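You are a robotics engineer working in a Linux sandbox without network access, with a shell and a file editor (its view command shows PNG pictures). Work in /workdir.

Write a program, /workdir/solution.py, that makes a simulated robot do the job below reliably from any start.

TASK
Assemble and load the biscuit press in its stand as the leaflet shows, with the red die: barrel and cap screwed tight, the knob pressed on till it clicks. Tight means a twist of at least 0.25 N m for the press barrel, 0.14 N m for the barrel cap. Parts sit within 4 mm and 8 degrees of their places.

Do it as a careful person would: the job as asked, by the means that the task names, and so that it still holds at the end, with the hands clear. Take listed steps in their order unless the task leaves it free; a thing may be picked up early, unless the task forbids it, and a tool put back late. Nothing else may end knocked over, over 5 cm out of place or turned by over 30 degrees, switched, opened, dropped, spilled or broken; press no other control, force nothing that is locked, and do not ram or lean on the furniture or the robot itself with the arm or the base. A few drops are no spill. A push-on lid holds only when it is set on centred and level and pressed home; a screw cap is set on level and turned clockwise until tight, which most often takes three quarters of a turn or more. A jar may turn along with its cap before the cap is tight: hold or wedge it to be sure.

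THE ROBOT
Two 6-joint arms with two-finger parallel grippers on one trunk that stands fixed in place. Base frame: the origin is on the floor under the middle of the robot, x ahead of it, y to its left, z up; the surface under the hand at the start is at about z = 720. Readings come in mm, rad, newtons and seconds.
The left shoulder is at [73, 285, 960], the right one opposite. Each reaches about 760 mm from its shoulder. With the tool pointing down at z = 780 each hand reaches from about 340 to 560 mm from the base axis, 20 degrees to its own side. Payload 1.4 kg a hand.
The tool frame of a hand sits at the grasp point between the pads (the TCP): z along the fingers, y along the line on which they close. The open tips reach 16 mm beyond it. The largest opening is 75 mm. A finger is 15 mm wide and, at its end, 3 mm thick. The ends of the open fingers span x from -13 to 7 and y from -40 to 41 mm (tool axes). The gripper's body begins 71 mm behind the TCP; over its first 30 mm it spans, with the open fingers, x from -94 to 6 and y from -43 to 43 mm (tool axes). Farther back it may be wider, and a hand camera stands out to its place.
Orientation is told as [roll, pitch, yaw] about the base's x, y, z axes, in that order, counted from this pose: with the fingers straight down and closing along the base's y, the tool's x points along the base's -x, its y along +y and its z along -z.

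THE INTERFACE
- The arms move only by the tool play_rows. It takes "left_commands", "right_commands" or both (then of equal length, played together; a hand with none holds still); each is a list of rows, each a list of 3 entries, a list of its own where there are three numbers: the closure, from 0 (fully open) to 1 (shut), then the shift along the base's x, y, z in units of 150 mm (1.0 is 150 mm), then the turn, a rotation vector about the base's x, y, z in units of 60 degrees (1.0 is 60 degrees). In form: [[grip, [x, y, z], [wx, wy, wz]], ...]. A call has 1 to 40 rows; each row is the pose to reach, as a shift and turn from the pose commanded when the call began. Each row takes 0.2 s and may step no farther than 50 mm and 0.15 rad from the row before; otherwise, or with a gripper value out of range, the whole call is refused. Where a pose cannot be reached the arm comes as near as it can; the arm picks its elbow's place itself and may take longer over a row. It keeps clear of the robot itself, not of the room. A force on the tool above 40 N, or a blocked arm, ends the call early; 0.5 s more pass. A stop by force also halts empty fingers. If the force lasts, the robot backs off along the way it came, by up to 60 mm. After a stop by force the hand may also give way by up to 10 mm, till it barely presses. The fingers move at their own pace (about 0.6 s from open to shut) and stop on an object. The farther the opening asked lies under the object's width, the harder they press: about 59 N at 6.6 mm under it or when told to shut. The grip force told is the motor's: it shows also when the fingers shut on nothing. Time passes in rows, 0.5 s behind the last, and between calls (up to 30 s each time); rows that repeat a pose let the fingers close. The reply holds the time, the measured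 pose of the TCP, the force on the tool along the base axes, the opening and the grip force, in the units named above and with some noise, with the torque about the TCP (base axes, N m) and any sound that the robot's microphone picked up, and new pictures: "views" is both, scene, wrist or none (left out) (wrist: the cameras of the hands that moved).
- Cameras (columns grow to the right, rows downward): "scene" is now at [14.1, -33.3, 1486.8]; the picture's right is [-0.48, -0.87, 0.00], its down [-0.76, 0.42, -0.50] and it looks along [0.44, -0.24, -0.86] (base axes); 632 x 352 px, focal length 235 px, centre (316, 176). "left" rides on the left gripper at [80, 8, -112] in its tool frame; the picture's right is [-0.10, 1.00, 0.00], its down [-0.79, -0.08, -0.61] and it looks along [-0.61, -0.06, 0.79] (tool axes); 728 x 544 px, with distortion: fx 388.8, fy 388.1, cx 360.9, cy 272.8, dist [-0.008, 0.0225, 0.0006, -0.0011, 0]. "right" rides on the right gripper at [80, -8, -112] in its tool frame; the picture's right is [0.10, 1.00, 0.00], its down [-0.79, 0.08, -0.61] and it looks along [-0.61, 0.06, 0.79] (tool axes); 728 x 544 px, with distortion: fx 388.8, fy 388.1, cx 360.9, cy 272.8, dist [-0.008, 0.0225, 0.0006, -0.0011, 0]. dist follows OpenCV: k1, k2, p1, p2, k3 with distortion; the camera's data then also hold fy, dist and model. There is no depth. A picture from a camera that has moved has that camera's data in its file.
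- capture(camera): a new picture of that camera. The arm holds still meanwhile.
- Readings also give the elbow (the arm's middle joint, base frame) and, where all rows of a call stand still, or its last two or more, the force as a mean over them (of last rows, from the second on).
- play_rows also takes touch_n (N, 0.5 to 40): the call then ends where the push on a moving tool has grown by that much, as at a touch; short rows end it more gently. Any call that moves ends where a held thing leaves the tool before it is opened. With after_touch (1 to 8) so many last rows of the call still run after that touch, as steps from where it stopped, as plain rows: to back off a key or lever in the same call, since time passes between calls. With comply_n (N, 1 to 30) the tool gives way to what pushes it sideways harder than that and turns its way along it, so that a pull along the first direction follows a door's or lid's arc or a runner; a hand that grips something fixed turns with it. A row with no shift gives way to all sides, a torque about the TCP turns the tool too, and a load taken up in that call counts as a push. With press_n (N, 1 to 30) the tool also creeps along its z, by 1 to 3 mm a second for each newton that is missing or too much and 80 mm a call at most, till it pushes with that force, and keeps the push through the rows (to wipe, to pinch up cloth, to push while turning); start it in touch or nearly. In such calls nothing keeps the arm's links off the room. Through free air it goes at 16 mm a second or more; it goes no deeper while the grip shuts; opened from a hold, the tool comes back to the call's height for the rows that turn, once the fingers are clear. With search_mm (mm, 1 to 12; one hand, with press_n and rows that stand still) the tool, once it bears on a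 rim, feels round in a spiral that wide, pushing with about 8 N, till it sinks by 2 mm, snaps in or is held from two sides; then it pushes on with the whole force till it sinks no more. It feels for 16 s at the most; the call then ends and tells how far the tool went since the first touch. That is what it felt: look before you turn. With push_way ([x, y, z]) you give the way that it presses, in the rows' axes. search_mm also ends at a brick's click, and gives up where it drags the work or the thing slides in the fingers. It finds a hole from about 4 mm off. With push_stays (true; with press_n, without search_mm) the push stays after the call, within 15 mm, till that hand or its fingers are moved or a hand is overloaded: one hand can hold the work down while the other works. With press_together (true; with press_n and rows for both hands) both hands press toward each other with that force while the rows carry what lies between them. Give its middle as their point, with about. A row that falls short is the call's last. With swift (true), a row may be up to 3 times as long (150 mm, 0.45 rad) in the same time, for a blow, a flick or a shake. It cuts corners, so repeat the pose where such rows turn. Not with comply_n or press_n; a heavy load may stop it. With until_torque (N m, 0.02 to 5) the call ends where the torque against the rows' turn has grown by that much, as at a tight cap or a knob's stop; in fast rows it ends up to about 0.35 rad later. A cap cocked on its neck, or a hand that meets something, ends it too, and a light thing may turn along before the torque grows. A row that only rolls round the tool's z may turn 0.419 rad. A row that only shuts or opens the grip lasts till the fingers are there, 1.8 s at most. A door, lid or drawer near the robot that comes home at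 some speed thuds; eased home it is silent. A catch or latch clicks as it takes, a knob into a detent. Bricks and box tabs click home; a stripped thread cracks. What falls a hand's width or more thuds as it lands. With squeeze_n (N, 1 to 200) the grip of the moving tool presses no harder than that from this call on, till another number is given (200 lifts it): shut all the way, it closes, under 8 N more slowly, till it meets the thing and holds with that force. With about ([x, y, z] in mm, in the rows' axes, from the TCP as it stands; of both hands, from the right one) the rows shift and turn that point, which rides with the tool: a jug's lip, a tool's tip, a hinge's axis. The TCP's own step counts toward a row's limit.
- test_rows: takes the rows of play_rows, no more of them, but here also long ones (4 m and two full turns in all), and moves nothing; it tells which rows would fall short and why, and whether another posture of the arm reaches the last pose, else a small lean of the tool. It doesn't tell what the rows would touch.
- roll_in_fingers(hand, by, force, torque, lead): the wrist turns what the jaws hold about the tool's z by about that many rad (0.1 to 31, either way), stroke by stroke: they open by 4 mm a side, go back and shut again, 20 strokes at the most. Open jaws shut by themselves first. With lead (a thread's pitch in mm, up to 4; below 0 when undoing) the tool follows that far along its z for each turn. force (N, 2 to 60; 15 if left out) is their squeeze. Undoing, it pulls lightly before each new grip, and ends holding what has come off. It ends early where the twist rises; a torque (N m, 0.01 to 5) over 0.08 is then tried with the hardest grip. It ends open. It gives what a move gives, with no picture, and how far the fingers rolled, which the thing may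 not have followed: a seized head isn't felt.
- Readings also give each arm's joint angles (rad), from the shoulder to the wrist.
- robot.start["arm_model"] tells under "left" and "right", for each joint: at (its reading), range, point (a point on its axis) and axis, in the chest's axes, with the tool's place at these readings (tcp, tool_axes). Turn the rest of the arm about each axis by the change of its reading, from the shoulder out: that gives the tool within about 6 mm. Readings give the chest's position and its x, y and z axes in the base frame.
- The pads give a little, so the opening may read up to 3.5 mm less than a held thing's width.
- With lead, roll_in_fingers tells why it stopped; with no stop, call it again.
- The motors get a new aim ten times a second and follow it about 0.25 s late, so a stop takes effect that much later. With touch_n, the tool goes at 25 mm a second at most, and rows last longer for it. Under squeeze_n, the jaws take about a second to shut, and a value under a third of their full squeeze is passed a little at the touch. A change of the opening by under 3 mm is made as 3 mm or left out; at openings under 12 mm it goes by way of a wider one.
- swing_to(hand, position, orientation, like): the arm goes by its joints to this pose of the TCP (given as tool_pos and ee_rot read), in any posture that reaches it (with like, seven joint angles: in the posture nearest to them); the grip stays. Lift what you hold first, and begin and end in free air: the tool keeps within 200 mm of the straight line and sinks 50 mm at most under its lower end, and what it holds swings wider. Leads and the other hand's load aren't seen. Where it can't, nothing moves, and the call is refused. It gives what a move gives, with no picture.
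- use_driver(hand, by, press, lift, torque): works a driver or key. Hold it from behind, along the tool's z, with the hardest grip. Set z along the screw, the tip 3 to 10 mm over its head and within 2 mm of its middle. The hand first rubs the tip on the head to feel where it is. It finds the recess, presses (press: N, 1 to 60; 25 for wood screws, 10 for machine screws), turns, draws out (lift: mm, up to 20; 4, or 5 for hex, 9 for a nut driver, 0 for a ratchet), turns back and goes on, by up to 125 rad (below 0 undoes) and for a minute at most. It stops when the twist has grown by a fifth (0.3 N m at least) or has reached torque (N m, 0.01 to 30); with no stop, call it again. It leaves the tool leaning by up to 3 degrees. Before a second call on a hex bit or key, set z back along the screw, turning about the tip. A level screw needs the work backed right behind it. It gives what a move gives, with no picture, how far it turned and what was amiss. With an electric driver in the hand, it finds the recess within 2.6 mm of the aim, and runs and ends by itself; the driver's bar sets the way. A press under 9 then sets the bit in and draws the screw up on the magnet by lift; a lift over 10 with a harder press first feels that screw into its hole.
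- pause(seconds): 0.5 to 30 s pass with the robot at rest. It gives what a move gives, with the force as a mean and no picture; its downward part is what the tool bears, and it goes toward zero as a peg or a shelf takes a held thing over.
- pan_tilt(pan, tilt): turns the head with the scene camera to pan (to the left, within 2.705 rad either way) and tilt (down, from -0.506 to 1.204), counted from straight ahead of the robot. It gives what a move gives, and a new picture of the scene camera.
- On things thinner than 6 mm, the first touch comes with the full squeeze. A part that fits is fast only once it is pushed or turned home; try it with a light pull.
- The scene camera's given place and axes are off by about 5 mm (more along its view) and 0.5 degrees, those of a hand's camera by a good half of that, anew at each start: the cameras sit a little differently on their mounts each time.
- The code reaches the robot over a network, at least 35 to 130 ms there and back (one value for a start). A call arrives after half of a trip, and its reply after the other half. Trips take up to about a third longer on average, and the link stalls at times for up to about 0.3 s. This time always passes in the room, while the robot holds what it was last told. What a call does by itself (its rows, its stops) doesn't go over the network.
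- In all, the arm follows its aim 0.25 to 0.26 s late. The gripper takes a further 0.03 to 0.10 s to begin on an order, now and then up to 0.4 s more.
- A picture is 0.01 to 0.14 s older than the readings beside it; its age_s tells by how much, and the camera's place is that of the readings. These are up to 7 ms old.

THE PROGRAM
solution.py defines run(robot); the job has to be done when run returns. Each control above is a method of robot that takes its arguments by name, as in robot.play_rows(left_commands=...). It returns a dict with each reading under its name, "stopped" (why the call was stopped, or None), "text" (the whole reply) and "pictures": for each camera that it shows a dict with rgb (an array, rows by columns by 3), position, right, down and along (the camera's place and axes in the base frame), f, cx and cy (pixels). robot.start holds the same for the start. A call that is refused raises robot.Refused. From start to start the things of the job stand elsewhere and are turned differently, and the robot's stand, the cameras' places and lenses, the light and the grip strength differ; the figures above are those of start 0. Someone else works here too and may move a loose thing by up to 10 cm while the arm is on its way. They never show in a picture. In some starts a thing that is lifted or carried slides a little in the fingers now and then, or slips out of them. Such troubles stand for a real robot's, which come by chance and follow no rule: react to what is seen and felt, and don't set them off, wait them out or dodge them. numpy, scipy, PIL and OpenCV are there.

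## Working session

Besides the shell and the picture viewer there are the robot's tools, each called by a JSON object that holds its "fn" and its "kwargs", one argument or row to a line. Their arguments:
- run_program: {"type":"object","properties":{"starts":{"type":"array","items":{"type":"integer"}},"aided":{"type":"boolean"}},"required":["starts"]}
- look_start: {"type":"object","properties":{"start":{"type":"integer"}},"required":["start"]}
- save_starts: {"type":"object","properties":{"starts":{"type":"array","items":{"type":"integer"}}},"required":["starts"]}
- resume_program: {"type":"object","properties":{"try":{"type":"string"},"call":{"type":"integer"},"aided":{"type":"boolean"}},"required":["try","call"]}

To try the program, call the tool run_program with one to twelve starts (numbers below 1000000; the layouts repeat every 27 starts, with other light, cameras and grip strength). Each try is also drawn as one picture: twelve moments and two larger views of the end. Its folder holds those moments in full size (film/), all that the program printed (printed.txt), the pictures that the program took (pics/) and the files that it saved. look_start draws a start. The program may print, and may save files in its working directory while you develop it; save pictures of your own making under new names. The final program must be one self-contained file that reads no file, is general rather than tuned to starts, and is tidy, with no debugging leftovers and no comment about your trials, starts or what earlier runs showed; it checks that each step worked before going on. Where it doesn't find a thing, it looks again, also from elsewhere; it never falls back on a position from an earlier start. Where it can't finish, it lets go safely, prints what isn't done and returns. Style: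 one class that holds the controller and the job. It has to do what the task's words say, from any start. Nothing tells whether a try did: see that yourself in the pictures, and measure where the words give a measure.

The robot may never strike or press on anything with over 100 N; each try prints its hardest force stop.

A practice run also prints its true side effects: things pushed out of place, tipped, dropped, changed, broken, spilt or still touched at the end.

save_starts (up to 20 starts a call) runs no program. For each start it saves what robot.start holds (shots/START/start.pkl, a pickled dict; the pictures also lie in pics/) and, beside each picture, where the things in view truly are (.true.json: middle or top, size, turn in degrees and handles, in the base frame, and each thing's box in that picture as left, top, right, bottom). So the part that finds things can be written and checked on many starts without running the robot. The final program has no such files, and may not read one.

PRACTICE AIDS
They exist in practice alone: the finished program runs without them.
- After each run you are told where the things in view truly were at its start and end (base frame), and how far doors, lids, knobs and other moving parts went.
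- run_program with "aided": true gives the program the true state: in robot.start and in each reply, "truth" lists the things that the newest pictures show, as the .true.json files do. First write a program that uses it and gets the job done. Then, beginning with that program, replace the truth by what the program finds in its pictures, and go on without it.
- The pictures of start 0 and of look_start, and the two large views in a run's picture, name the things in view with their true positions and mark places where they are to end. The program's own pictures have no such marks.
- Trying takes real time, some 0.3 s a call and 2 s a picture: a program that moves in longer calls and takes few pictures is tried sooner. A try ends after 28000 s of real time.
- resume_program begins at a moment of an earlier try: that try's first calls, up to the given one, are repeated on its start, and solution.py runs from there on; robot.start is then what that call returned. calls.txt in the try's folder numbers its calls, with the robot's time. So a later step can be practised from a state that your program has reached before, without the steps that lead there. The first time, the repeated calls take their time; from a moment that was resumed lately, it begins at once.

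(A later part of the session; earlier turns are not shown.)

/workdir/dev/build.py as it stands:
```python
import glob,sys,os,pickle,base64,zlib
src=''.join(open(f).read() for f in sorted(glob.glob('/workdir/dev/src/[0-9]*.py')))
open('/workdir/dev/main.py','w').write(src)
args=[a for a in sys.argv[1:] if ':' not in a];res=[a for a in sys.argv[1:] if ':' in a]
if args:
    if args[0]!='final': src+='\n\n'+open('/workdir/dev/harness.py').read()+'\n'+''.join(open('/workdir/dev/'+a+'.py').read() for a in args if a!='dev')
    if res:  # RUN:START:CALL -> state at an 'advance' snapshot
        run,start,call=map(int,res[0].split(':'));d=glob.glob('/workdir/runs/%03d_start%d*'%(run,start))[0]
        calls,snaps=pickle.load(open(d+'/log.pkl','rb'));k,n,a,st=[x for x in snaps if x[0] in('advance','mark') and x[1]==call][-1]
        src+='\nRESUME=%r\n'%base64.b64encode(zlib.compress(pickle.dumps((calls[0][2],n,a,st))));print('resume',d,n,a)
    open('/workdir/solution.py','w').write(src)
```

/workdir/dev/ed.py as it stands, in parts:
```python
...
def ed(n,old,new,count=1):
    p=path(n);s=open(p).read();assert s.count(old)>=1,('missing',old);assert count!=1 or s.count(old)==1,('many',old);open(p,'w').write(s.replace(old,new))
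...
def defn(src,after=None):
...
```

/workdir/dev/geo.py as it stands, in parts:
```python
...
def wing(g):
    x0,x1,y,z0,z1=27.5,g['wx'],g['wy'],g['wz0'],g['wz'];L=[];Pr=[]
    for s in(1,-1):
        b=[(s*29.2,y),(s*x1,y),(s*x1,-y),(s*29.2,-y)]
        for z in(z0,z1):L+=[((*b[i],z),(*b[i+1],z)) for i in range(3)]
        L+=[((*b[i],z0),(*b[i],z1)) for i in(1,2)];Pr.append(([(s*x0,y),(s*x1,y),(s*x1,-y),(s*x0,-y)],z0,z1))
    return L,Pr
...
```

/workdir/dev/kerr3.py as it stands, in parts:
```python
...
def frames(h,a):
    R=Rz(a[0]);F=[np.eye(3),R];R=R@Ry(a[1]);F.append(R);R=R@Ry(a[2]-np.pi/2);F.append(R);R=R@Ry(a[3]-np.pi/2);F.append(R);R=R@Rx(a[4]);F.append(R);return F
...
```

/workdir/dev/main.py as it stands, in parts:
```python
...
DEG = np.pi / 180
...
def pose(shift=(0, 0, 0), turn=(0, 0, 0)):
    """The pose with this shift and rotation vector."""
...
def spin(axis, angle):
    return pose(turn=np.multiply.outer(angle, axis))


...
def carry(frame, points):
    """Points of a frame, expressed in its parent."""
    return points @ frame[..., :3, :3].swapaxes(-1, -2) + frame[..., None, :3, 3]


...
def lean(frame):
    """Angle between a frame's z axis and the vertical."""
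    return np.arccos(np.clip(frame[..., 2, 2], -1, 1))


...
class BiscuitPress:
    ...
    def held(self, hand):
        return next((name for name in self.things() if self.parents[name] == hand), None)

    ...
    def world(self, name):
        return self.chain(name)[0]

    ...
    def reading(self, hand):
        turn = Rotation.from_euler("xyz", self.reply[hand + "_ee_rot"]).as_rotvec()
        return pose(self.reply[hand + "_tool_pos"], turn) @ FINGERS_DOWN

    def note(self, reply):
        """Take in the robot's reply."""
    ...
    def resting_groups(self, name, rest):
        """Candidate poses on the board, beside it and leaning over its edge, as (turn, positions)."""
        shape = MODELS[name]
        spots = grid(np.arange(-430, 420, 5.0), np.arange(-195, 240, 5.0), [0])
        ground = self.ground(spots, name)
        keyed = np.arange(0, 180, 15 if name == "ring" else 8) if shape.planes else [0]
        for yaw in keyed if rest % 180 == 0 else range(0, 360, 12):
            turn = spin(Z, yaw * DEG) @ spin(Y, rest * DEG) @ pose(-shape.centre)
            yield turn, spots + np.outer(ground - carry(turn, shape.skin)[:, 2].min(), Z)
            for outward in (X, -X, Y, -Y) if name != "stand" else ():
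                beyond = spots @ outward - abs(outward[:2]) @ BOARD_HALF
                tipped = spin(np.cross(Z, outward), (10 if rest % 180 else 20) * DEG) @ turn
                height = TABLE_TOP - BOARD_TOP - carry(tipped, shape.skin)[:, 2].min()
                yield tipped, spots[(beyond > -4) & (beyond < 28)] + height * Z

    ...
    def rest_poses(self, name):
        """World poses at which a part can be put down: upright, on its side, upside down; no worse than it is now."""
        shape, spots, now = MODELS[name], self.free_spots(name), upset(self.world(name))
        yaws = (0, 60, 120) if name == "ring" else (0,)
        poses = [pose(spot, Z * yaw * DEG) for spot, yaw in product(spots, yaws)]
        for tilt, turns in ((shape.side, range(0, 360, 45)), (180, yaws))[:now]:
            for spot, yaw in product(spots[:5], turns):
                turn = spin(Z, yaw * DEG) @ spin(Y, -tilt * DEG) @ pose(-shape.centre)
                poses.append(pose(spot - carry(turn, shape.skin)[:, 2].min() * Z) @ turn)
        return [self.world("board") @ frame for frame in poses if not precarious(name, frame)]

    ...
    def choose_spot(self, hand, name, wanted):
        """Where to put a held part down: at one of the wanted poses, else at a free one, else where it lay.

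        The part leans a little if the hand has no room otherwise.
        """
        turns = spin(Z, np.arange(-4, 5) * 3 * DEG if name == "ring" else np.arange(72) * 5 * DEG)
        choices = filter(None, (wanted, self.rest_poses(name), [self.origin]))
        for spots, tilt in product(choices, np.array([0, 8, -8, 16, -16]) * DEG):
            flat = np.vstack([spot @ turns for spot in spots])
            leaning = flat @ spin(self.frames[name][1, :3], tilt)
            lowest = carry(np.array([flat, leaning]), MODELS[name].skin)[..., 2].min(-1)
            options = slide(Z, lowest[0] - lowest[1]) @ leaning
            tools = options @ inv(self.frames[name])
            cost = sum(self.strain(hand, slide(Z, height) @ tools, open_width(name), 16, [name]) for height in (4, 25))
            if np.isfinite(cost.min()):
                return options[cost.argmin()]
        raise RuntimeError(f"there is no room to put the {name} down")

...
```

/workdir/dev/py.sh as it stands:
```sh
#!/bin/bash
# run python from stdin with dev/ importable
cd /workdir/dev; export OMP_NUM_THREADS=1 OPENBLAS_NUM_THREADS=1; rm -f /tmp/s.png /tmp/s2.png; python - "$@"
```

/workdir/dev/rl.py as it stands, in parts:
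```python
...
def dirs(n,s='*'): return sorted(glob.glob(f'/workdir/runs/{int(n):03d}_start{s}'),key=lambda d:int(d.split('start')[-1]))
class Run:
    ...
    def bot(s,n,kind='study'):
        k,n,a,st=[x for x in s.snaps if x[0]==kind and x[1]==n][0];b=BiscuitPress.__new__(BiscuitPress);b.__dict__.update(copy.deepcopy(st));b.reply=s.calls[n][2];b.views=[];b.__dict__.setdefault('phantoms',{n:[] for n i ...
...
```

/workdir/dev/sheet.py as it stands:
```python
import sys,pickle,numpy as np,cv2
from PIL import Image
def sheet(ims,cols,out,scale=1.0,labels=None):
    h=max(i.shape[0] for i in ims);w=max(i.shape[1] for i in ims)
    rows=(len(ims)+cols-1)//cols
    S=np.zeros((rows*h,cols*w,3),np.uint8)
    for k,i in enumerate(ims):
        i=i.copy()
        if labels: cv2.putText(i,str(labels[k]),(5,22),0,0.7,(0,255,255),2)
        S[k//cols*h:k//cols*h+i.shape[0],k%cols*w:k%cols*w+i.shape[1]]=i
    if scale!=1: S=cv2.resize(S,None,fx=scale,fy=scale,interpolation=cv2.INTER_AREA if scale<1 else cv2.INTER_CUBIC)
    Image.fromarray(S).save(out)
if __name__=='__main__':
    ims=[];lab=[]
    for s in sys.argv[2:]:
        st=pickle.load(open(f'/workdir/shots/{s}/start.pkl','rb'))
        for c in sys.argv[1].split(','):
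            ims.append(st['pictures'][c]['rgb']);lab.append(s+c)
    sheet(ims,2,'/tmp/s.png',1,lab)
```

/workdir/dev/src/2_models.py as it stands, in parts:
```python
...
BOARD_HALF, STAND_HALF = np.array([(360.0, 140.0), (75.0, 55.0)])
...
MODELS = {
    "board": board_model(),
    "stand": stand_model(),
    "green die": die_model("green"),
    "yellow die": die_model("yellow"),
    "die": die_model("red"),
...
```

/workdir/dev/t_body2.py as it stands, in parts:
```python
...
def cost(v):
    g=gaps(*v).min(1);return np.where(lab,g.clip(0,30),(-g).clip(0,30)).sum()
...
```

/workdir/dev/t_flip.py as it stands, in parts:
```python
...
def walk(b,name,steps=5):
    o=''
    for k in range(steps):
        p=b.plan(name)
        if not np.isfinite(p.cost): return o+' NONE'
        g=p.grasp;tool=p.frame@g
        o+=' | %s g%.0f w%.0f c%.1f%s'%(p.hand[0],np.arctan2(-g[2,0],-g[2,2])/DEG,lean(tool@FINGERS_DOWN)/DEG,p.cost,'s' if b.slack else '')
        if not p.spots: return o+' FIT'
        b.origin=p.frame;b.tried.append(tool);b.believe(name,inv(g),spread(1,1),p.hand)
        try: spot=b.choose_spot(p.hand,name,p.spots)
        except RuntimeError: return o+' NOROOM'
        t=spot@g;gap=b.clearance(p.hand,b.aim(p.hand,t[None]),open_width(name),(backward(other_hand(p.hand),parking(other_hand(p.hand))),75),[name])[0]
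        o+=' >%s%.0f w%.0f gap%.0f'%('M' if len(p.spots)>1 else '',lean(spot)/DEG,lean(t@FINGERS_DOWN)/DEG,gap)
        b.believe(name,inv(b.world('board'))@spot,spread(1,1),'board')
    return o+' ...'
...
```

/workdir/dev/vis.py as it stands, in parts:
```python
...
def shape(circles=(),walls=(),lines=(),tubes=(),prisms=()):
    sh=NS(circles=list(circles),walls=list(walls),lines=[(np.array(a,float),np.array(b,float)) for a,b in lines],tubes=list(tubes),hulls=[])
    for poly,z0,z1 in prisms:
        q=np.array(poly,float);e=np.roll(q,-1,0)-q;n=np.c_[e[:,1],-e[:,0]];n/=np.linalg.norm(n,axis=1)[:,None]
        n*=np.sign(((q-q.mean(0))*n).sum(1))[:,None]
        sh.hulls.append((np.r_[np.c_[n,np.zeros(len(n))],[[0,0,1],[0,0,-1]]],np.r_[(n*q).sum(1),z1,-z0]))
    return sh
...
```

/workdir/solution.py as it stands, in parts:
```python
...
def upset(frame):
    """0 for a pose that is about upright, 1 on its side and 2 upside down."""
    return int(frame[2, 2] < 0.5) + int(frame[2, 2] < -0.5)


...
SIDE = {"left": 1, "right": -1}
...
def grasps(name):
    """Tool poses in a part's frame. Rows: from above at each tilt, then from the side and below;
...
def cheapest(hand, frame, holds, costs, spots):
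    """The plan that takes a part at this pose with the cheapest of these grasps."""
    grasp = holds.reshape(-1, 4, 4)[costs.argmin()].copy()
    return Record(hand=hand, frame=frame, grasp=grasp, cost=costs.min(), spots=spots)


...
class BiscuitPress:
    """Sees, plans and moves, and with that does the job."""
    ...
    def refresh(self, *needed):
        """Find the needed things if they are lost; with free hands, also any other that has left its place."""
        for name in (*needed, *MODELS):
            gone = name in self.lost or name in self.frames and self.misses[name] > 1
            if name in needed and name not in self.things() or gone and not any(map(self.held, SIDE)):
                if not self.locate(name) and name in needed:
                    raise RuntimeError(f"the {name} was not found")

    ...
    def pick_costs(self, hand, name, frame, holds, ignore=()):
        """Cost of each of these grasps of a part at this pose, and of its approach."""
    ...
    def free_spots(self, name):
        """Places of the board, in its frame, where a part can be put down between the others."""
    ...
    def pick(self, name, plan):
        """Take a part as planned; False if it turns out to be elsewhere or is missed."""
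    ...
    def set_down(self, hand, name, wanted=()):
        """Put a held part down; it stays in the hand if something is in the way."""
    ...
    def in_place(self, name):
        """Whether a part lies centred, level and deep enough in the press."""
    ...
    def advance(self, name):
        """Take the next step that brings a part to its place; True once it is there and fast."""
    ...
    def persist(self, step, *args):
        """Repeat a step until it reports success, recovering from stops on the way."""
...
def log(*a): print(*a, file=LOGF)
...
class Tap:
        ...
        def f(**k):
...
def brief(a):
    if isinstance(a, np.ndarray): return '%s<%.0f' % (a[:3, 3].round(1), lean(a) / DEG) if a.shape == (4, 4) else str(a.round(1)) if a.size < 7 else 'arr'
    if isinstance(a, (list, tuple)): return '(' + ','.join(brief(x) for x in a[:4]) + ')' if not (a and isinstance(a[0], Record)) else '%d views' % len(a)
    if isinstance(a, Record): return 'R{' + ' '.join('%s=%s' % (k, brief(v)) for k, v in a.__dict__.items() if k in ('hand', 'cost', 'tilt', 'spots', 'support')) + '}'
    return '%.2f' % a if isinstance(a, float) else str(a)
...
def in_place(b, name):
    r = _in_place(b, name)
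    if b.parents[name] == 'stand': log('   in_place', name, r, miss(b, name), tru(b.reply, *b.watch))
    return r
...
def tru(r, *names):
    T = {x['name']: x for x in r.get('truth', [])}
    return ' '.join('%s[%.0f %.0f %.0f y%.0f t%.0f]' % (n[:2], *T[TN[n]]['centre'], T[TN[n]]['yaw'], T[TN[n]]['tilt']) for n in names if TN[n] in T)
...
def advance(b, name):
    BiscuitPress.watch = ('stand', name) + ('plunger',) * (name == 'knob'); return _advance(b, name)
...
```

```bash
cd /workdir; sed -n '316,335p' runs/050_start40/out.txt | cut -c1-330; echo; sed -n '262,280p' runs/034_start76/out.txt | cut -c1-330; echo;  sed -n '676,694p' runs/050_start27/out.txt | cut -c1-330
```

```text
relay knob R{hand=right cost=3.12 spots=([479.6 -42.4 748.5]<90)}
#532 t1305 pick knob R{hand=right cost=3.12 spots=([479.6 -42.4 748.5]<90)}
   #535 look right board:1.00/4 knob:0.68/0
   #537 look right board:0.99/2 knob:0.67/1
   #539 look right board:0.98/2 knob:0.95/3
   #541 right 1 {'squeeze_n': 60} F [-0.8, -0.9, 0.8] M [0.01, 0.01, 0.03] w 34.8 58.9 | 
   #544 look right board:0.99/1 knob:0.95/1
#544 t1330 set_down right knob ([479.6 -42.4 748.5]<90)
   #545 right 40 {} F [-0.1, -0.3, 0.8] M [-0.02, 0.01, 0.0] w 0.0 44.1 | heard: thud, thud stopped in row 24 (right hand): the held thing left the tool; the commanded pose is now the measured one
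   #545 STOP stopped in row 24 (right hand): the held thing left the tool; the commanded pose is now the measured one | follow < travel < set_down < relay < upend < <lambda> < persist < body < run < _run_code < _run_module_as_main
#545 t1337 recover stopped in row 24 (right hand): the held thing left the tool; the commanded pose is now the measured one
#548 t1342 locate knob
   #551 look right stand:0.71/6 board:0.99/1 green:0.92/1 yellow:0.93/0 cap:0.92/2 barrel:0.77/1 ring:0.71/0
   #553 look right board:1.00/1
#553 t1351 find knob 2 views 0.55 -> False 2.5s
   #556 look left stand:0.75/2 board:0.96/2 green:0.90/1 yellow:0.96/0 cap:0.89/1 barrel:0.71/0 ring:0.66/1
   #558 look left stand:0.72/3 board:0.98/4 green:0.90/3 yellow:1.00/1 cap:0.83/0 barrel:0.79/2 ring:0.68/7
   #560 look left board:0.85/1 green:0.88/2 yellow:1.00/0
   #563 look right stand:0.69/1 board:0.94/1 green:0.92/0 cap:0.91/1 barrel:0.79/0 ring:0.76/2
   #565 look right stand:0.77/1 board:0.98/4 green:0.93/0 yellow:0.95/0 cap:0.94/1 barrel:0.68/0 ring:0.88/0

#469 t1126 advance knob
#469 t1126 plan knob -> R{hand=right cost=17.20 spots=([382.1  77.7 730. ]<0,[340.  120.5 730. ]<0,[297.8 163.2 730. ]<0,[361.6 183.9 730. ]<0)} 16.1s
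#469 t1126 pick knob R{hand=right cost=17.20 spots=([382.1  77.7 730. ]<0,[340.  120.5 730. ]<0,[297.8 163.2 730. ]<0,[361.6 183.9 730. ]<0)}
   #472 look right board:1.00/0 knob:0.71/2
   #474 look right board:0.97/1 knob:0.69/1
   #476 look right board:0.96/0 knob:0.66/1
   #478 right 1 {'squeeze_n': 60} F [-2.2, -1.1, 0.1] M [0.04, -0.03, 0.0] w 34.8 56.2 | 
   #481 look right board:0.98/0 knob:0.84/5
#481 t1165 set_down right knob ([382.1  77.7 730. ]<0,[340.  120.5 730. ]<0,[297.8 163.2 730. ]<0,[361.6 183.9 730. ]<0)
   #482 right 40 {} F [-1.0, 0.3, 0.8] M [0.01, 0.01, 0.05] w 0.0 42.7 | heard: thud, thud stopped in row 7 (right hand): the held thing left the tool; the commanded pose is now the measured one
   #482 STOP stopped in row 7 (right hand): the held thing left the tool; the commanded pose is now the measured one | follow < travel < set_down < fetch < advance < advance < persist < run < body < run < _run_code < _run_module_as_main
#482 t1168 recover stopped in row 7 (right hand): the held thing left the tool; the commanded pose is now the measured one
#485 t1173 advance knob
#485 t1173 locate knob
   #488 look right stand:0.88/0 board:1.00/2
   #490 look right board:1.00/1
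#490 t1182 find knob 2 views 0.55 -> False 1.5s
   #493 look left stand:0.57/2 board:0.70/3 cap:0.94/2 barrel:0.63/0 ring:0.62/0 plunger:0.74/0
   #495 look left stand:0.63/3 board:0.65/1 green:0.80/2 yellow:0.98/2 cap:0.96/1 barrel:0.63/4 ring:0.56/0

#1297 t2877 plan knob -> R{hand=right cost=7.99 spots=([ 365.1 -222.7  730. ]<0)} 5.2s
   PLAN knob lean 91 g -45 to [0] kn[440 62 748 y-93 t90]
#1297 t2877 pick knob R{hand=right cost=7.99 spots=([ 365.1 -222.7  730. ]<0)}
   #1299 look right stand:0.62/1 board:0.92/3 green:0.95/3 yellow:0.91/2 knob:0.77/6 cap:0.62/0 barrel:0.67/1 ring:0.80/0 plunger:0.75/1
   #1301 look right stand:0.76/5 board:0.94/3 green:0.91/5 yellow:0.79/2 knob:0.92/2 barrel:0.76/1 ring:0.61/1
   #1303 look right stand:0.72/6 board:0.93/3 green:0.84/4 yellow:0.85/2 knob:0.94/1 cap:0.65/0 barrel:0.79/0 ring:0.65/3
   #1306 right 1 {'squeeze_n': 60} F [0.3, -0.3, -0.7] M [0.0, -0.02, 0.0] w 35.0 58.0 | 
   #1309 look right stand:0.66/2 board:0.97/0 green:0.94/2 yellow:0.90/3 knob:0.75/3 cap:0.64/1 barrel:0.71/1 ring:0.74/1
#1309 t2904 set_down right knob ([ 365.1 -222.7  730. ]<0)
   #1311 right 17 {} F [1.7, -0.9, -0.4] M [0.0, 0.08, 0.0] w 0.0 44.0 | heard: thud stopped in row 7 (right hand): the held thing left the tool; the commanded pose is now the measured one
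   #1311 STOP stopped in row 7 (right hand): the held thing left the tool; the commanded pose is now the measured one | follow < travel < set_down < fetch < advance < advance < persist < body < run < _run_code < _run_module_as_main
#1311 t2915 recover stopped in row 7 (right hand): the held thing left the tool; the commanded pose is now the measured one
#1314 t2920 advance knob
#1314 t2920 locate knob
   #1317 look right stand:0.92/1 board:0.99/2 cap:0.68/0 barrel:0.80/0 ring:0.76/1
   #1319 look right stand:0.71/1 board:1.00/4 cap:0.61/2 barrel:0.75/0 ring:0.69/2 plunger:0.84/1
#1319 t2932 find knob 2 views 0.55 -> True 4.3s
#1319 t2932 plan knob -> R{hand=right cost=5.59 spots=()} 5.5s
   PLAN knob lean 71 g 30 to [] kn[373 -246 746 y147 t69]
```

```bash
cd /workdir/dev; ./py.sh <<'E' 2>&1 | cut -c1-250
from rl import *
for rn,st,k,n in((50,40,544,545),(34,76,481,482),(50,27,1309,1311)):
    r=Run(rn,st);b,(h,_)=r.bot(k,'studied')
    B=inv(b.world('board'));print(rn,st,'board',b.world('board')[:3,3],'start',(B@b.world('knob'))[:3,3])
    b.note(r.calls[n][2]);print('  slip at',(B@b.world('knob'))[:3,3],b.world('knob')[:3,3],lean(b.world('knob'))/DEG)
    for c in r.calls[n:n+40]:
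        t=[t for t in c[2].get('truth',[]) if 'knob' in t['name']]
        if t: print('  truth',t[0]['centre'],carry(B,np.array([t[0]['centre']])));break
# exposure: loaded travels in run 44
import collections
tot=collections.defaultdict(list)
for d in dirs(44):
    r=Run(d);snaps=[x for x in r.snaps if x[0]=='studied']
    for s0,s1 in zip(snaps,snaps[1:]):
        b,(h,_)=r.bot(s0[1],'studied');load=b.held(h)
        if not load: continue
        B=inv(b.world('board'));cmd=b.command[h].copy();fix=b.world(h)@inv(b.reading(h))
        for c in r.calls[s0[1]+1:s1[1]]:
            rows=c[1].get(h+'_commands') if c[0]=='play_rows' else None
            if not rows: continue
            P=[pose(cmd[:3,3]+np.array(w[1])*150)@pose(turn=np.array(w[2])*60*DEG)@pose(-cmd[:3,3])@cmd for w in rows];cmd=P[-1]
            if rows[0][0]<0.99: break
            for p in P:
                c_=carry(B@fix@p@b.frames[load],MODELS[load].centre[None])[0];tot[load].append((*(BOARD_HALF-abs(c_[:2])),c_[2],len(rows)>12))
for k,v in tot.items():
    v=np.array(v);w=v[v[:,3]>0];m=w[:,:2].min(1);print(k,'rows',len(v),'travel rows',len(w),'off board %.2f'%(m<0).mean(),'within 30: %.2f'%(m<30).mean(),'height',np.percentile(w[:,2],[10,50,90]))
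E
```

```text
50 40 board [411.5  59.3 730. ] start [303.7 112.7  26. ]
  slip at [276.5  98.2 183.7] [ 504.9 -218.9  913.7] 27.399849664783318
  truth [1614.0, 58.0, 256.0] [[ -19.4 1202.4 -474. ]]
34 76 board [488.4  98.3 730. ] start [331.   36.5  21.2]
  slip at [335.7  44.2  74.4] [ 755.6 -109.6  804.4] 0.7587188000300975
  truth [916.0, -336.0, 26.0] [[ 609.5   -0.7 -704. ]]
50 27 board [458.3 -74.6 730. ] start [-141.2  -15.6   40.8]
  slip at [153.3 -71.9 121.7] [ 383.1 -226.3  851.7] 0.4482562138195862
  truth [373.0, -246.0, 746.0] [[173.1 -81.6  16. ]]
ring rows 1644 travel rows 852 off board 0.00 within 30: 0.22 height [27.8 35.9 92. ]
die rows 562 travel rows 96 off board 0.00 within 30: 0.00 height [49.8 74.1 93.9]
barrel rows 1161 travel rows 448 off board 0.00 within 30: 0.19 height [ 81.5 127.3 168. ]
dough rows 792 travel rows 330 off board 0.00 within 30: 0.22 height [107.8 152.8 199. ]
plunger rows 801 travel rows 188 off board 0.00 within 30: 0.13 height [ 81.9 193.9 205.5]
cap rows 1068 travel rows 215 off board 0.14 within 30: 0.36 height [ 58.6 201.8 219.4]
knob rows 1192 travel rows 288 off board 0.13 within 30: 0.49 height [ 56.4 195.  261.9]
```

```bash
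cd /workdir/dev; ./py.sh <<'E'
from ed import *
ed(8,'''for height in (4, 25))
            if np.isfinite(cost.min()):
                return options[cost.argmin()]''','''for height in (4, 25))
            if np.isfinite(cost.min()):
                return options[(cost + 3 * abs(tools[:, 2, 1])).argmin()]''')
defn('''
def resting_turns(name, rest, yaws):
    """Poses of a thing, centred on the origin, whose axis leans by rest; lying, the ring rolls onto a wing."""
    rolls = (60, -60) if name == "ring" and rest % 180 else (0,)
    return [spin(Z, yaw * DEG) @ spin(Y, -rest * DEG) @ spin(Z, roll * DEG) @ pose(-MODELS[name].centre)
            for yaw, roll in product(yaws, rolls)]
''',after='open_width')
ed(5,'''        for yaw in keyed if rest % 180 == 0 else range(0, 360, 12):
            turn = spin(Z, yaw * DEG) @ spin(Y, rest * DEG) @ pose(-shape.centre)
''','''        for turn in resting_turns(name, rest, range(0, 360, 12) if rest % 180 else keyed):
''')
ed(7,'''            for spot, yaw in product(spots[:5], turns):
                turn = spin(Z, yaw * DEG) @ spin(Y, -tilt * DEG) @ pose(-shape.centre)
''','''            for spot, turn in product(spots[:5], resting_turns(name, tilt, turns)):
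''')
E
python build.py >/dev/null; cat t_flip.py; cat t_plan.py | head -40; ls t_*.py
```

```text
from t_plan import *
def setup(s,name,at,rest=180,yaw=0):
    b=world(s)
    for n in JOB:
        if n==name: break
        b.believe(n,inv(b.world('stand'))@b.seat(n,JOB[n].seat),spread(1,1),'stand')
    if name=='knob': b.frames['plunger']=slide(Z,16.5)@b.frames['plunger']
    sh=MODELS[name];turn=spin(Z,yaw*DEG)@spin(Y,rest*DEG)@pose(-sh.centre)
    if at is None: at=b.frames[name][:2,3]
    b.frames[name]=pose((*at,-carry(turn,sh.skin)[:,2].min()))@turn
    return b
def walk(b,name,steps=5):
    o=''
    for k in range(steps):
        p=b.plan(name)
        if not np.isfinite(p.cost): return o+' NONE'
        g=p.grasp;tool=p.frame@g
        o+=' | %s g%.0f w%.0f c%.1f%s'%(p.hand[0],np.arctan2(-g[2,0],-g[2,2])/DEG,lean(tool@FINGERS_DOWN)/DEG,p.cost,'s' if b.slack else '')
        if not p.spots: return o+' FIT'
        b.origin=p.frame;b.tried.append(tool);b.believe(name,inv(g),spread(1,1),p.hand)
        try: spot=b.choose_spot(p.hand,name,p.spots)
        except RuntimeError: return o+' NOROOM'
        t=spot@g;gap=b.clearance(p.hand,b.aim(p.hand,t[None]),open_width(name),(backward(other_hand(p.hand),parking(other_hand(p.hand))),75),[name])[0]
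        o+=' >%s%.0f w%.0f gap%.0f'%('M' if len(p.spots)>1 else '',lean(spot)/DEG,lean(t@FINGERS_DOWN)/DEG,gap)
        b.believe(name,inv(b.world('board'))@spot,spread(1,1),'board')
    return o+' ...'
if __name__=='__main__':
    for name in sys.argv[2].split(','):
        for s in eval(sys.argv[1]):
            t=time.time();b=setup(s,name,eval(sys.argv[4]) if len(sys.argv)>4 else None,int(sys.argv[3]) if len(sys.argv)>3 else 180)
            print(name,s,walk(b,name),'%.0fs'%(time.time()-t),flush=True)
from rl import *
def world(s):
    st=pickle.load(open(f'/workdir/shots/{s}/start.pkl','rb'));b=BiscuitPress(Record(start=st));T=truth(s)
    B=T['white prep board'];Bp=pose([*B['centre'][:2],730],Z*B['yaw']*DEG);b.believe('board',Bp,spread(1,1))
    for n in list(MODELS)[1:]:
        if TN[n] not in T: continue
        t=T[TN[n]];c=carry(inv(Bp),np.array([t['centre']]))[0];R=spin(Z,(t['yaw']-B['yaw'])*DEG)
        if t['tilt']>60: R=R@spin(Y,-t['tilt']*DEG)
        elif t['tilt']:
            o=np.array([np.sign(c[0]),0,0]) if abs(c[0])>355 and abs(c[1])<138 else np.array([0,np.sign(c[1]),0]);R=spin(np.cross(Z,o),t['tilt']*DEG)@R
        f=pose(c)@R@pose(-MODELS[n].centre)
        if not t['tilt']: f[2,3]=0
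        b.believe(n,f,spread(1,1),'board')
    for h in SIDE: b.joints[h]=backward(h,pose((275,370*SIDE[h],1005),Z*0.3*SIDE[h])@FINGERS_DOWN)
    return b
if __name__=='__main__':
  for s in eval(sys.argv[1]):
    b=world(s);out=[];t=time.time()
    n='barrel';o='sec:'
    for k in range(3):
        f=b.frames[n]
        if (abs((carry(f,MODELS[n].centre[None])+np.outer((-ROLL,ROLL),np.cross(f[:3,2],Z)))[:,:2])<BOARD_HALF).all(): break
        p=b.plan(n);b.frames[n]=inv(b.world('board'))@p.spots[0];o+=' %s/%.1f>%s%.0f'%(p.hand[0],p.cost,'M' if len(p.spots)>1 else 'U' if p.spots[0][2,2]>.9 else 'L',norm((b.world(n)-b.world('stand'))[:2,3]))
    if k: out.append(o)
    for n in JOB:
        o=n[:2]+':'
        if n=='knob':
            try: h,g,br=b.plan_shift('plunger');o+=' {%s%.0f/%.1f+%.1f}'%(h[0],np.arctan2(-g[2,0],-g[2,2])/DEG,b.top_costs(h,'plunger',br).min()-br.cost,br.cost)
            except RuntimeError: o+=' {NONE}'
            b.frames['plunger']=slide(Z,16.5)@b.frames['plunger']
        for k in range(4):
            try: p=b.plan(n)
            except RuntimeError: o+=' NONE';break
            o+=' %s%.0f/%.1f'%(p.hand[0],(lambda g:np.arctan2(-g[2,0],-g[2,2])/DEG)(p.grasp),p.cost)
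            if b.slack: o+='s%d'%b.slack
            if not p.spots: break
            o+='>%s'%('M' if len(p.spots)>1 else 'U' if p.spots[0][2,2]>.9 else 'L');b.frames[n]=inv(b.world('board'))@p.spots[-1]
        b.slack=0;b.believe(n,inv(b.world('stand'))@b.seat(n,JOB[n].seat),spread(1,1),'stand')
        if n in TIGHT: h,st=b.plan_stroke(n);o+=' [%s%.0f:%d]'%(h[0],lean(st[0]@FINGERS_DOWN)/DEG,5*len(st)-5)
        out.append(o);b.believe(n,inv(b.world('stand'))@b.seat(n,JOB[n].seat),spread(1,1),'stand')
t_board.py
t_body.py
t_body2.py
t_cap.py
t_cap2.py
t_cmp.py
t_crop.py
t_dbg.py
t_far.py
t_filter.py
t_find.py
t_first.py
t_flip.py
t_inn.py
t_lag.py
t_match.py
t_mem.py
t_mis.py
t_peck.py
t_plan.py
t_rel.py
t_rod.py
t_rod2.py
t_spot.py
t_sup.py
```

```bash
cd /workdir/dev; (PYTHONPATH=$PYTHONPATH ./py.sh <<'E'
import sys
sys.argv=['x','[9,0,3,5,13,21]','ring','180']
exec(open('t_flip.py').read().replace("__name__=='__main__'","True"))
E
) & (./py.sh <<'E'
import sys
sys.argv=['x','[9,0,3,5,13,21]','cap','180']
exec(open('t_flip.py').read().replace("__name__=='__main__'","True"))
E
) ; wait
```

```text
cap 9  | r g-180 w0 c19.2 >180 w0 gap12 | l g-135 w45 c12.6 >90 w45 gap27 | r g-37 w52 c4.4 FIT 12s
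cap 0  | r g-135 w45 c14.3 >90 w45 gap22 | r g-45 w45 c4.5 FIT 6s
cap 3  | r g-135 w45 c13.5 >90 w47 gap21 | r g-60 w30 c4.5 FIT 6s
cap 5  | l g-135 w45 c12.0 >90 w45 gap26 | r g-60 w30 c4.5 FIT 6s
cap 13  | l g-135 w45 c12.0 >90 w45 gap27 | r g-45 w45 c4.5 FIT 6s
ring 9  | l g-180 w0 c24.4 >180 w0 gap18 | r g-135 w45 c19.6 >90 w46 gap14 | r g53 w45 c8.4 FIT 40s
cap 21  | l g-135 w45 c12.0 >90 w45 gap27 | l g-60 w30 c4.5 FIT 6s
ring 0  | l g-135 w45 c17.4 >90 w45 gap15 | l g53 w39 c9.2 >0 w53 gap20 | r g15 w15 c2.4 FIT 22s
ring 3  | l g-135 w45 c16.2 >90 w45 gap10 | l g53 w38 c8.2 >0 w53 gap20 | r g8 w8 c2.1 FIT 20s
ring 5  | l g-180 w0 c17.7 >180 w0 gap18 | l g-135 w45 c15.1 >90 w45 gap13 | r g-37 w53 c5.5 FIT 25s
ring 13  | l g-135 w45 c18.2 >90 w45 gap24 | r g-45 w54 c7.6 FIT 24s
ring 21  | l g-135 w45 c18.8 >90 w45 gap12 | l g60 w31 c8.7 FIT 21s
```

```bash
cd /workdir/dev; cat > x_flip2.py <<'E'

def relay(b, name, leans):
    shape = MODELS[name]; f = b.world(name)
    if name != 'ring': f = f @ spin(Z, np.arctan2(f[2, 1], f[2, 0]))
    picks = {h: b.pick_costs(h, name, f, grasps(name)) for h in SIDE}; best = (np.inf,)
    for k, tilt in enumerate(leans):
        for spot, turn in product(b.free_spots(name)[:3], resting_turns(name, tilt, range(0, 360, 45))):
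            at = b.world('board') @ pose(spot + (1 - carry(turn, shape.skin)[:, 2].min()) * Z) @ turn
            for h in SIDE:
                there = b.pick_costs(h, name, at, grasps(name), [name])
                c = picks[h] + (there if name == 'ring' else there.min(1, keepdims=True)) + 1.5 * k
                if c.min() < best[0]: best = (c.min(), cheapest(h, f, grasps(name), c, [at]))
        if best[0] < 7: break
    if not np.isfinite(best[0]): return log('no relay')
    p = best[1]; log('relay', name, brief(p))
    if b.pick(name, p): b.set_down(p.hand, name, p.spots)
    b.lost.add(name)
def upend(b, name):
    b.refresh(name); log('UPEND', name, 'lean %.0f' % (lean(b.world(name)) / DEG), tru(b.reply, name))
    if b.parents[name] in SIDE: b.set_down(b.parents[name], name); return False
    u = upset(b.world(name))
    if u < 2: relay(b, name, (90,) if u == 0 else (180, 168))
    return u == 2
_plan = BiscuitPress.plan
def plan(b, name):
    p = _plan(b, name)
    if np.isfinite(p.cost): log('   PLAN', name, 'lean %.0f' % (lean(b.world(name)) / DEG), 'g %.0f' % (np.arctan2(-p.grasp[2, 0], -p.grasp[2, 2]) / DEG), 'to', [round(lean(s) / DEG) for s in p.spots[:1]], tru(b.reply, name))
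    return p
BiscuitPress.plan = plan
def put(b, name): return b.in_place(name) or b.advance(name)
def body(b):
    global ATTEMPTS
    b.persist(b.survey); b.persist(b.secure, 'barrel')
    for name in ('ring', 'barrel', 'cap'):
        if name != 'barrel':
            ATTEMPTS = 4
            try: b.persist(lambda: upend(b, name))
            except RuntimeError as e: log('UPEND failed', e)
            b.refresh(name); b.tried.clear(); b.phantoms[name].clear(); print('upended', name, upset(b.world(name)), tru(b.reply, name), b.robot.n)
        ATTEMPTS = 9
        b.persist(put, b, name); print('placed', name, tru(b.reply, name), b.robot.n)
    b.persist(b.withdraw); print('done')
E
cd /workdir; python dev/build.py x_flip2; tail -60 solution.py | head -5
```

```text
    finally: finish(b)
_rub = BiscuitPress.rub
def rub(b, hand, name, goal, height):
    h0, n0 = b.height(name), b.robot.n; _rub(b, hand, name, goal, height)
    if b.robot.n > n0: log('   #%d rub %s x%d %.1f -> %.1f (%.1f)' % (b.robot.n, name, b.robot.n - n0, h0, b.height(name), height), tru(b.reply, *b.watch))
```

{"fn": "run_program", "kwargs": {
  "starts": [117,30,27,48,40,32],
  "aided": true
}}

```text
start 117: the program ran to its end; ended at 1268 s after 346 calls; force stops 0; side effects: none; picture: runs/051_start117/film.png
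truly, at the start (base frame, mm): press stand middle [284.0, -99.0, 744.0], turned -75.0 degrees; winged nose ring middle [456.0, 29.0, 742.0], turned -168.0 degrees; flower die middle [269.0, 323.0, 734.0], turned 71.0 degrees; dough log middle [476.0, -225.0, 765.0], turned -14.0 degrees; plunger middle [504.0, -114.0, 763.0], turned -14.0 degrees; press barrel middle [489.0, 165.0, 757.0], turned 150.0 degrees; barrel cap middle [316.0, -304.0, 739.0], turned 4.0 degrees; plunger knob middle [402.0, -292.0, 744.0], turned 53.0 degrees; white prep board middle [371.0, 12.0, 725.0], turned -91.0 degrees; clover die middle [380.0, 277.0, 734.0], turned -91.0 degrees; sugared doughnut middle [470.0, -571.0, 888.0]; ring die middle [460.0, 251.0, 734.0], turned -91.0 degrees; pasta roller crank middle [703.0, -245.0, 928.0], turned to -0.0 degrees (shut 0.0, open 360.0); doughnut tray middle [425.0, -630.0, 878.0], turned -90.0 degrees; cooking apple middle [435.0, -517.0, 666.0], turned 2.0 degrees; cooking apple middle [321.0, -524.0, 666.0], turned -8.0 degrees
truly, at the end (base frame, mm): press stand middle [284.0, -99.0, 744.0], turned -75.0 degrees; winged nose ring middle [465.0, -18.0, 759.0], turned 0.0 degrees; flower die middle [269.0, 323.0, 734.0], turned 71.0 degrees; dough log middle [476.0, -225.0, 765.0], turned -14.0 degrees; plunger middle [504.0, -114.0, 763.0], turned -14.0 degrees; press barrel middle [312.0, 70.0, 757.0], turned -45.0 degrees; barrel cap middle [352.0, -219.0, 739.0], turned 4.0 degrees; plunger knob middle [402.0, -292.0, 744.0], turned 53.0 degrees; clover die middle [380.0, 277.0, 734.0], turned -91.0 degrees; white prep board middle [371.0, 12.0, 725.0], turned -91.0 degrees; sugared doughnut middle [378.0, -569.0, 888.0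]; doughnut tray middle [425.0, -630.0, 878.0], turned -90.0 degrees; sugared doughnut middle [380.0, -688.0, 888.0]; cooking apple middle [321.0, -524.0, 666.0], turned -8.0 degrees; sugared doughnut middle [471.0, -688.0, 888.0]; cooking apple middle [435.0, -517.0, 666.0], turned 2.0 degrees
truly, parts that move: pasta roller crank turns from 0 (shut) to 360 (open) degrees: -0 at the start, -0 to -0 on the way, -0 at the end; cooking apple basket slides from 0 (shut) to 250 (open) mm: 0 at the start, 0 to 0 on the way, 0 at the end
Looking for the ring again.
upended ring 1 ri[465 -18 759 y0 t90] 88
Looking for the ring again.
Looking for the ring again.
Looking for the cap again.
Looking for the ring again.
Looking for the ring again.
Looking for the ring again.
Looking for the ring again.
Traceback (most recent call last):
  File "solution.py", line 2208, in run
    try: body(b)
         ~~~~^^^
  File "solution.py", line 2268, in body
    b.persist(put, b, name); print('placed', name, tru(b.reply, name), b.robot.n)
    ~~~~~~~~~^^^^^^^^^^^^^^
  File "solution.py", line 2068, in persist
    raise RuntimeError(trouble or "it failed at every attempt")
RuntimeError: it failed at every attempt

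start 30: the program ran to its end; ended at 638 s after 257 calls; force stops 0; side effects: none; picture: runs/051_start30/film.png
truly, at the start (base frame, mm): press stand middle [419.0, -108.0, 744.0], turned -92.0 degrees; winged nose ring middle [374.0, 34.0, 742.0], turned -125.0 degrees; flower die middle [345.0, 208.0, 734.0], turned 113.0 degrees; dough log middle [429.0, -335.0, 765.0], turned -103.0 degrees; plunger middle [348.0, -222.0, 763.0], turned -124.0 degrees; press barrel middle [532.0, -6.0, 757.0], turned 60.0 degrees; barrel cap middle [525.0, -241.0, 739.0], turned 9.0 degrees; plunger knob middle [551.0, -126.0, 744.0], turned -156.0 degrees; white prep board middle [439.0, -109.0, 725.0], turned -92.0 degrees; clover die middle [452.0, 156.0, 734.0], turned -92.0 degrees; ring die middle [531.0, 129.0, 734.0], turned -92.0 degrees
truly, at the end (base frame, mm): press stand middle [419.0, -108.0, 744.0], turned -92.0 degrees; winged nose ring middle [420.0, -108.0, 758.0], turned 88.0 degrees; flower die middle [345.0, 208.0, 734.0], turned 113.0 degrees; dough log middle [429.0, -335.0, 765.0], turned -103.0 degrees; plunger middle [348.0, -222.0, 763.0], turned -124.0 degrees; press barrel middle [420.0, -108.0, 816.0], turned -1.0 degrees; barrel cap middle [420.0, -108.0, 872.0], turned 63.0 degrees; plunger knob middle [551.0, -126.0, 744.0], turned -156.0 degrees; sugared doughnut middle [428.0, -669.0, 888.0]; clover die middle [452.0, 156.0, 734.0], turned -92.0 degrees; sugared doughnut middle [520.0, -671.0, 888.0]; white prep board middle [439.0, -109.0, 725.0], turned -92.0 degrees; doughnut tray middle [475.0, -730.0, 878.0], turned -90.0 degrees; cooking apple middle [371.0, -624.0, 666.0], turned -8.0 degrees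; ring die middle [531.0, 129.0, 734.0], turned -92.0 degrees
truly, parts that move: pasta roller crank turns from 0 (shut) to 360 (open) degrees: -0 at the start, -0 to -0 on the way, -0 at the end
Looking for the ring again.
upended ring 1 ri[457 77 759 y79 t90] 52
placed ring ri[419 -108 758 y88 t0] 87
Looking for the barrel again.
placed barrel ba[419 -108 816 y-1 t0] 117
Looking for the yellow die again.
Looking for the cap again.
Recovering from a stop: stopped in row 21 (right hand): the held thing left the tool; the commanded pose is now the measured one.
Looking for the cap again.
Looking for the cap again.
Looking for the cap again.
upended cap 2 ca[383 46 739 y128 t180] 203
placed cap ca[420 -108 872 y63 t0] 256
done

start 27: the program ran to its end; ended at 851 s after 330 calls; force stops 0; side effects: none; picture: runs/051_start27/film.png
truly, at the start (base frame, mm): press stand middle [442.0, -84.0, 744.0], turned -93.0 degrees; winged nose ring middle [384.0, 39.0, 742.0], turned 2.0 degrees; flower die middle [336.0, 129.0, 734.0], turned 169.0 degrees; dough log middle [389.0, -201.0, 765.0], turned -147.0 degrees; plunger middle [325.0, -392.0, 763.0], turned -177.0 degrees; press barrel middle [561.0, -61.0, 757.0], turned -162.0 degrees; barrel cap middle [488.0, -455.0, 737.0], turned -56.0 degrees; plunger knob middle [525.0, -244.0, 744.0], turned -163.0 degrees; white prep board middle [462.0, -85.0, 725.0], turned -93.0 degrees; clover die middle [479.0, 179.0, 734.0], turned -93.0 degrees; ring die middle [558.0, 151.0, 734.0], turned -93.0 degrees
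truly, at the end (base frame, mm): press stand middle [442.0, -84.0, 744.0], turned -93.0 degrees; winged nose ring middle [442.0, -84.0, 758.0], turned -93.0 degrees; flower die middle [334.0, 132.0, 734.0], turned 167.0 degrees; dough log middle [389.0, -201.0, 765.0], turned -147.0 degrees; plunger middle [325.0, -392.0, 763.0], turned -177.0 degrees; press barrel middle [442.0, -84.0, 816.0], turned -127.0 degrees; barrel cap middle [442.0, -84.0, 872.0], turned -36.0 degrees; plunger knob middle [525.0, -244.0, 744.0], turned -163.0 degrees; sugared doughnut middle [478.0, -669.0, 888.0]; clover die middle [479.0, 179.0, 734.0], turned -93.0 degrees; sugared doughnut middle [570.0, -671.0, 888.0]; ring die middle [558.0, 151.0, 734.0], turned -93.0 degrees; cooking apple middle [421.0, -624.0, 666.0], turned -8.0 degrees; white prep board middle [462.0, -85.0, 725.0], turned -93.0 degrees
truly, parts that move: pasta roller crank turns from 0 (shut) to 360 (open) degrees: -0 at the start, -0 to -0 on the way, -0 at the end; cooking apple basket slides from 0 (shut) to 250 (open) mm: 0 at the start, 0 to 0 on the way, 0 at the end
Looking for the ring again.
Looking for the barrel again.
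Looking for the ring again.
upended ring 2 ri[406 69 742 y-175 t180] 94
Looking for the ring again.
Recovering from a stop: stopped in row 11 (left hand): the held thing left the tool; the commanded pose is now the measured one.
Looking for the ring again.
placed ring ri[443 -84 758 y-93 t0] 192
Looking for the die again.
placed barrel ba[442 -84 816 y-127 t0] 264
Looking for the cap again.
upended cap 1 ca[529 53 759 y-93 t90] 292
placed cap ca[442 -84 872 y-36 t0] 329
done

start 48: the program ran to its end; ended at 808 s after 295 calls; force stops 0; side effects: none; picture: runs/051_start48/film.png
truly, at the start (base frame, mm): press stand middle [541.0, 60.0, 744.0], turned -139.0 degrees; winged nose ring middle [250.0, 112.0, 742.0], turned -29.0 degrees; flower die middle [335.0, 18.0, 734.0], turned -120.0 degrees; dough log middle [400.0, 102.0, 765.0], turned 86.0 degrees; plunger middle [587.0, -73.0, 763.0], turned -147.0 degrees; press barrel middle [394.0, -42.0, 757.0], turned 167.0 degrees; barrel cap middle [430.0, 205.0, 739.0], turned -156.0 degrees; plunger knob middle [666.0, -182.0, 744.0], turned -145.0 degrees; ring die middle [309.0, 296.0, 734.0], turned -45.0 degrees; clover die middle [234.0, 257.0, 734.0], turned -45.0 degrees; white prep board middle [417.0, 65.0, 725.0], turned -45.0 degrees; biscuit press leaflet middle [629.0, 416.0, 1006.0], turned -44.0 degrees
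truly, at the end (base frame, mm): press stand middle [541.0, 60.0, 744.0], turned -139.0 degrees; winged nose ring middle [540.0, 60.0, 758.0], turned -140.0 degrees; flower die middle [335.0, 19.0, 734.0], turned -121.0 degrees; dough log middle [400.0, 102.0, 765.0], turned 86.0 degrees; plunger middle [587.0, -73.0, 763.0], turned -147.0 degrees; press barrel middle [540.0, 60.0, 816.0], turned -130.0 degrees; barrel cap middle [540.0, 60.0, 872.0], turned -147.0 degrees; plunger knob middle [666.0, -182.0, 744.0], turned -145.0 degrees; ring die middle [309.0, 296.0, 734.0], turned -45.0 degrees; clover die middle [234.0, 257.0, 734.0], turned -45.0 degrees; biscuit press leaflet middle [629.0, 416.0, 1006.0], turned -44.0 degrees; white prep board middle [417.0, 65.0, 725.0], turned -45.0 degrees
truly, parts that move: pasta roller crank turns from 0 (shut) to 360 (open) degrees: -0 at the start, -0 to -0 on the way, -0 at the end
Looking for the ring again.
upended ring 1 ri[295 105 759 y-5 t90] 48
placed ring ri[541 59 758 y-139 t0] 134
Looking for the barrel again.
placed barrel ba[541 60 816 y-130 t0] 174
Looking for the cap again.
upended cap 1 ca[435 -88 759 y-137 t90] 238
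Looking for the cap again.
Looking for the cap again.
Looking for the cap again.
placed cap ca[540 60 872 y-147 t0] 294
done

start 40: the program ran to its end; ended at 516 s after 208 calls; force stops 0; side effects: none; picture: runs/051_start40/film.png
truly, at the start (base frame, mm): press stand middle [325.0, -65.0, 744.0], turned -51.0 degrees; winged nose ring middle [355.0, 237.0, 742.0], turned 154.0 degrees; flower die middle [317.0, 343.0, 734.0], turned 94.0 degrees; dough log middle [314.0, -233.0, 765.0], turned -100.0 degrees; plunger middle [416.0, -249.0, 763.0], turned -54.0 degrees; press barrel middle [548.0, 149.0, 757.0], turned 133.0 degrees; barrel cap middle [540.0, 14.0, 739.0], turned -53.0 degrees; plunger knob middle [514.0, -254.0, 744.0], turned 102.0 degrees; white prep board middle [412.0, 53.0, 725.0], turned -92.0 degrees; clover die middle [427.0, 318.0, 734.0], turned -92.0 degrees; ring die middle [506.0, 290.0, 734.0], turned -92.0 degrees; biscuit press leaflet middle [749.0, 149.0, 1005.0], turned -90.0 degrees
truly, at the end (base frame, mm): press stand middle [325.0, -65.0, 744.0], turned -51.0 degrees; winged nose ring middle [325.0, -65.0, 758.0], turned 129.0 degrees; flower die middle [317.0, 343.0, 734.0], turned 94.0 degrees; dough log middle [314.0, -233.0, 765.0], turned -100.0 degrees; plunger middle [416.0, -249.0, 763.0], turned -54.0 degrees; press barrel middle [325.0, -65.0, 816.0], turned 139.0 degrees; barrel cap middle [325.0, -65.0, 872.0], turned 157.0 degrees; plunger knob middle [514.0, -254.0, 744.0], turned 102.0 degrees; sugared doughnut middle [428.0, -519.0, 888.0]; clover die middle [427.0, 318.0, 734.0], turned -92.0 degrees; sugared doughnut middle [520.0, -521.0, 888.0]; doughnut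 tray middle [475.0, -580.0, 878.0], turned -90.0 degrees; sugared doughnut middle [430.0, -638.0, 888.0]; ring die middle [506.0, 290.0, 734.0], turned -92.0 degrees; cooking apple middle [371.0, -474.0, 666.0], turned -8.0 degrees; cooking apple middle [379.0, -567.0, 666.0], turned -29.0 degrees
truly, parts that move: cooking apple basket slides from 0 (shut) to 250 (open) mm: 0 at the start, 0 to 0 on the way, 0 at the end; pasta roller crank turns from 0 (shut) to 360 (open) degrees: -0 at the start, -0 to -0 on the way, -0 at the end
Looking for the ring again.
upended ring 1 ri[420 113 759 y-97 t91] 74
placed ring ri[325 -65 758 y129 t0] 104
placed barrel ba[325 -65 816 y138 t0] 129
Looking for the cap again.
upended cap 2 ca[444 -4 739 y68 t180] 155
placed cap ca[325 -65 872 y157 t0] 207
done

start 32: the program ran to its end; ended at 1022 s after 285 calls; force stops 0; side effects: none; picture: runs/051_start32/film.png
truly, at the start (base frame, mm): press stand middle [450.0, 0.0, 744.0], turned -105.0 degrees; winged nose ring middle [268.0, 139.0, 741.0], turned 87.0 degrees; flower die middle [270.0, 308.0, 734.0], turned -82.0 degrees; dough log middle [512.0, -272.0, 765.0], turned 65.0 degrees; plunger middle [445.0, -216.0, 763.0], turned 95.0 degrees; press barrel middle [449.0, 228.0, 757.0], turned -8.0 degrees; barrel cap middle [309.0, -87.0, 739.0], turned -113.0 degrees; plunger knob middle [375.0, -176.0, 744.0], turned 22.0 degrees; white prep board middle [415.0, 55.0, 725.0], turned -88.0 degrees; clover die middle [411.0, 320.0, 734.0], turned -88.0 degrees; ring die middle [491.0, 298.0, 734.0], turned -88.0 degrees; biscuit press leaflet middle [764.0, 195.0, 1005.0], turned -88.0 degrees; pasta roller crank middle [753.0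, -195.0, 928.0], turned to -0.0 degrees (shut 0.0, open 360.0)
truly, at the end (base frame, mm): press stand middle [450.0, 0.0, 744.0], turned -105.0 degrees; winged nose ring middle [330.0, 198.0, 759.0], turned 174.0 degrees; flower die middle [269.0, 308.0, 734.0], turned -81.0 degrees; dough log middle [512.0, -272.0, 765.0], turned 65.0 degrees; plunger middle [445.0, -216.0, 763.0], turned 95.0 degrees; press barrel middle [454.0, 193.0, 757.0], turned -82.0 degrees; barrel cap middle [309.0, -87.0, 739.0], turned -113.0 degrees; plunger knob middle [375.0, -176.0, 744.0], turned 22.0 degrees; clover die middle [411.0, 320.0, 734.0], turned -88.0 degrees; ring die middle [491.0, 298.0, 734.0], turned -88.0 degrees; cooking apple middle [371.0, -474.0, 666.0], turned -8.0 degrees; sugared doughnut middle [520.0, -521.0, 888.0]; doughnut tray middle [475.0, -580.0, 878.0], turned -90.0 degrees; white prep board middle [415.0, 55.0, 725.0], turned -88.0 degrees; cooking apple middle [485.0, -467.0, 666.0], turned 2.0 degrees; sugared doughnut middle [430.0, -638.0, 888.0]
truly, parts that move: pasta roller crank turns from 0 (shut) to 360 (open) degrees: -0 at the start, -0 to -0 on the way, -0 at the end; cooking apple basket slides from 0 (shut) to 250 (open) mm: 0 at the start, 0 to 0 on the way, 0 at the end
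Looking for the ring again.
Looking for the barrel again.
Looking for the ring again.
upended ring 2 ri[324 139 742 y99 t180] 96
Looking for the ring again.
Looking for the ring again.
Looking for the ring again.
Looking for the ring again.
 advance
    BiscuitPress.watch = ('stand', name) + ('plunger',) * (name == 'knob'); return _advance(b, name)
                                                                                   ~~~~~~~~^^^^^^^^^
  File "solution.py", line 2141, in g
    t = time.time(); r = f(b, *a, **k)
                         ~^^^^^^^^^^^^
  File "solution.py", line 2038, in advance
    self.refresh("stand", JOB[name].base, name)
    ~~~~~~~~~~~~^^^^^^^^^^^^^^^^^^^^^^^^^^^^^^^
  File "solution.py", line 1181, in refresh
    raise RuntimeError(f"the {name} was not found")
RuntimeError: the ring was not found
```

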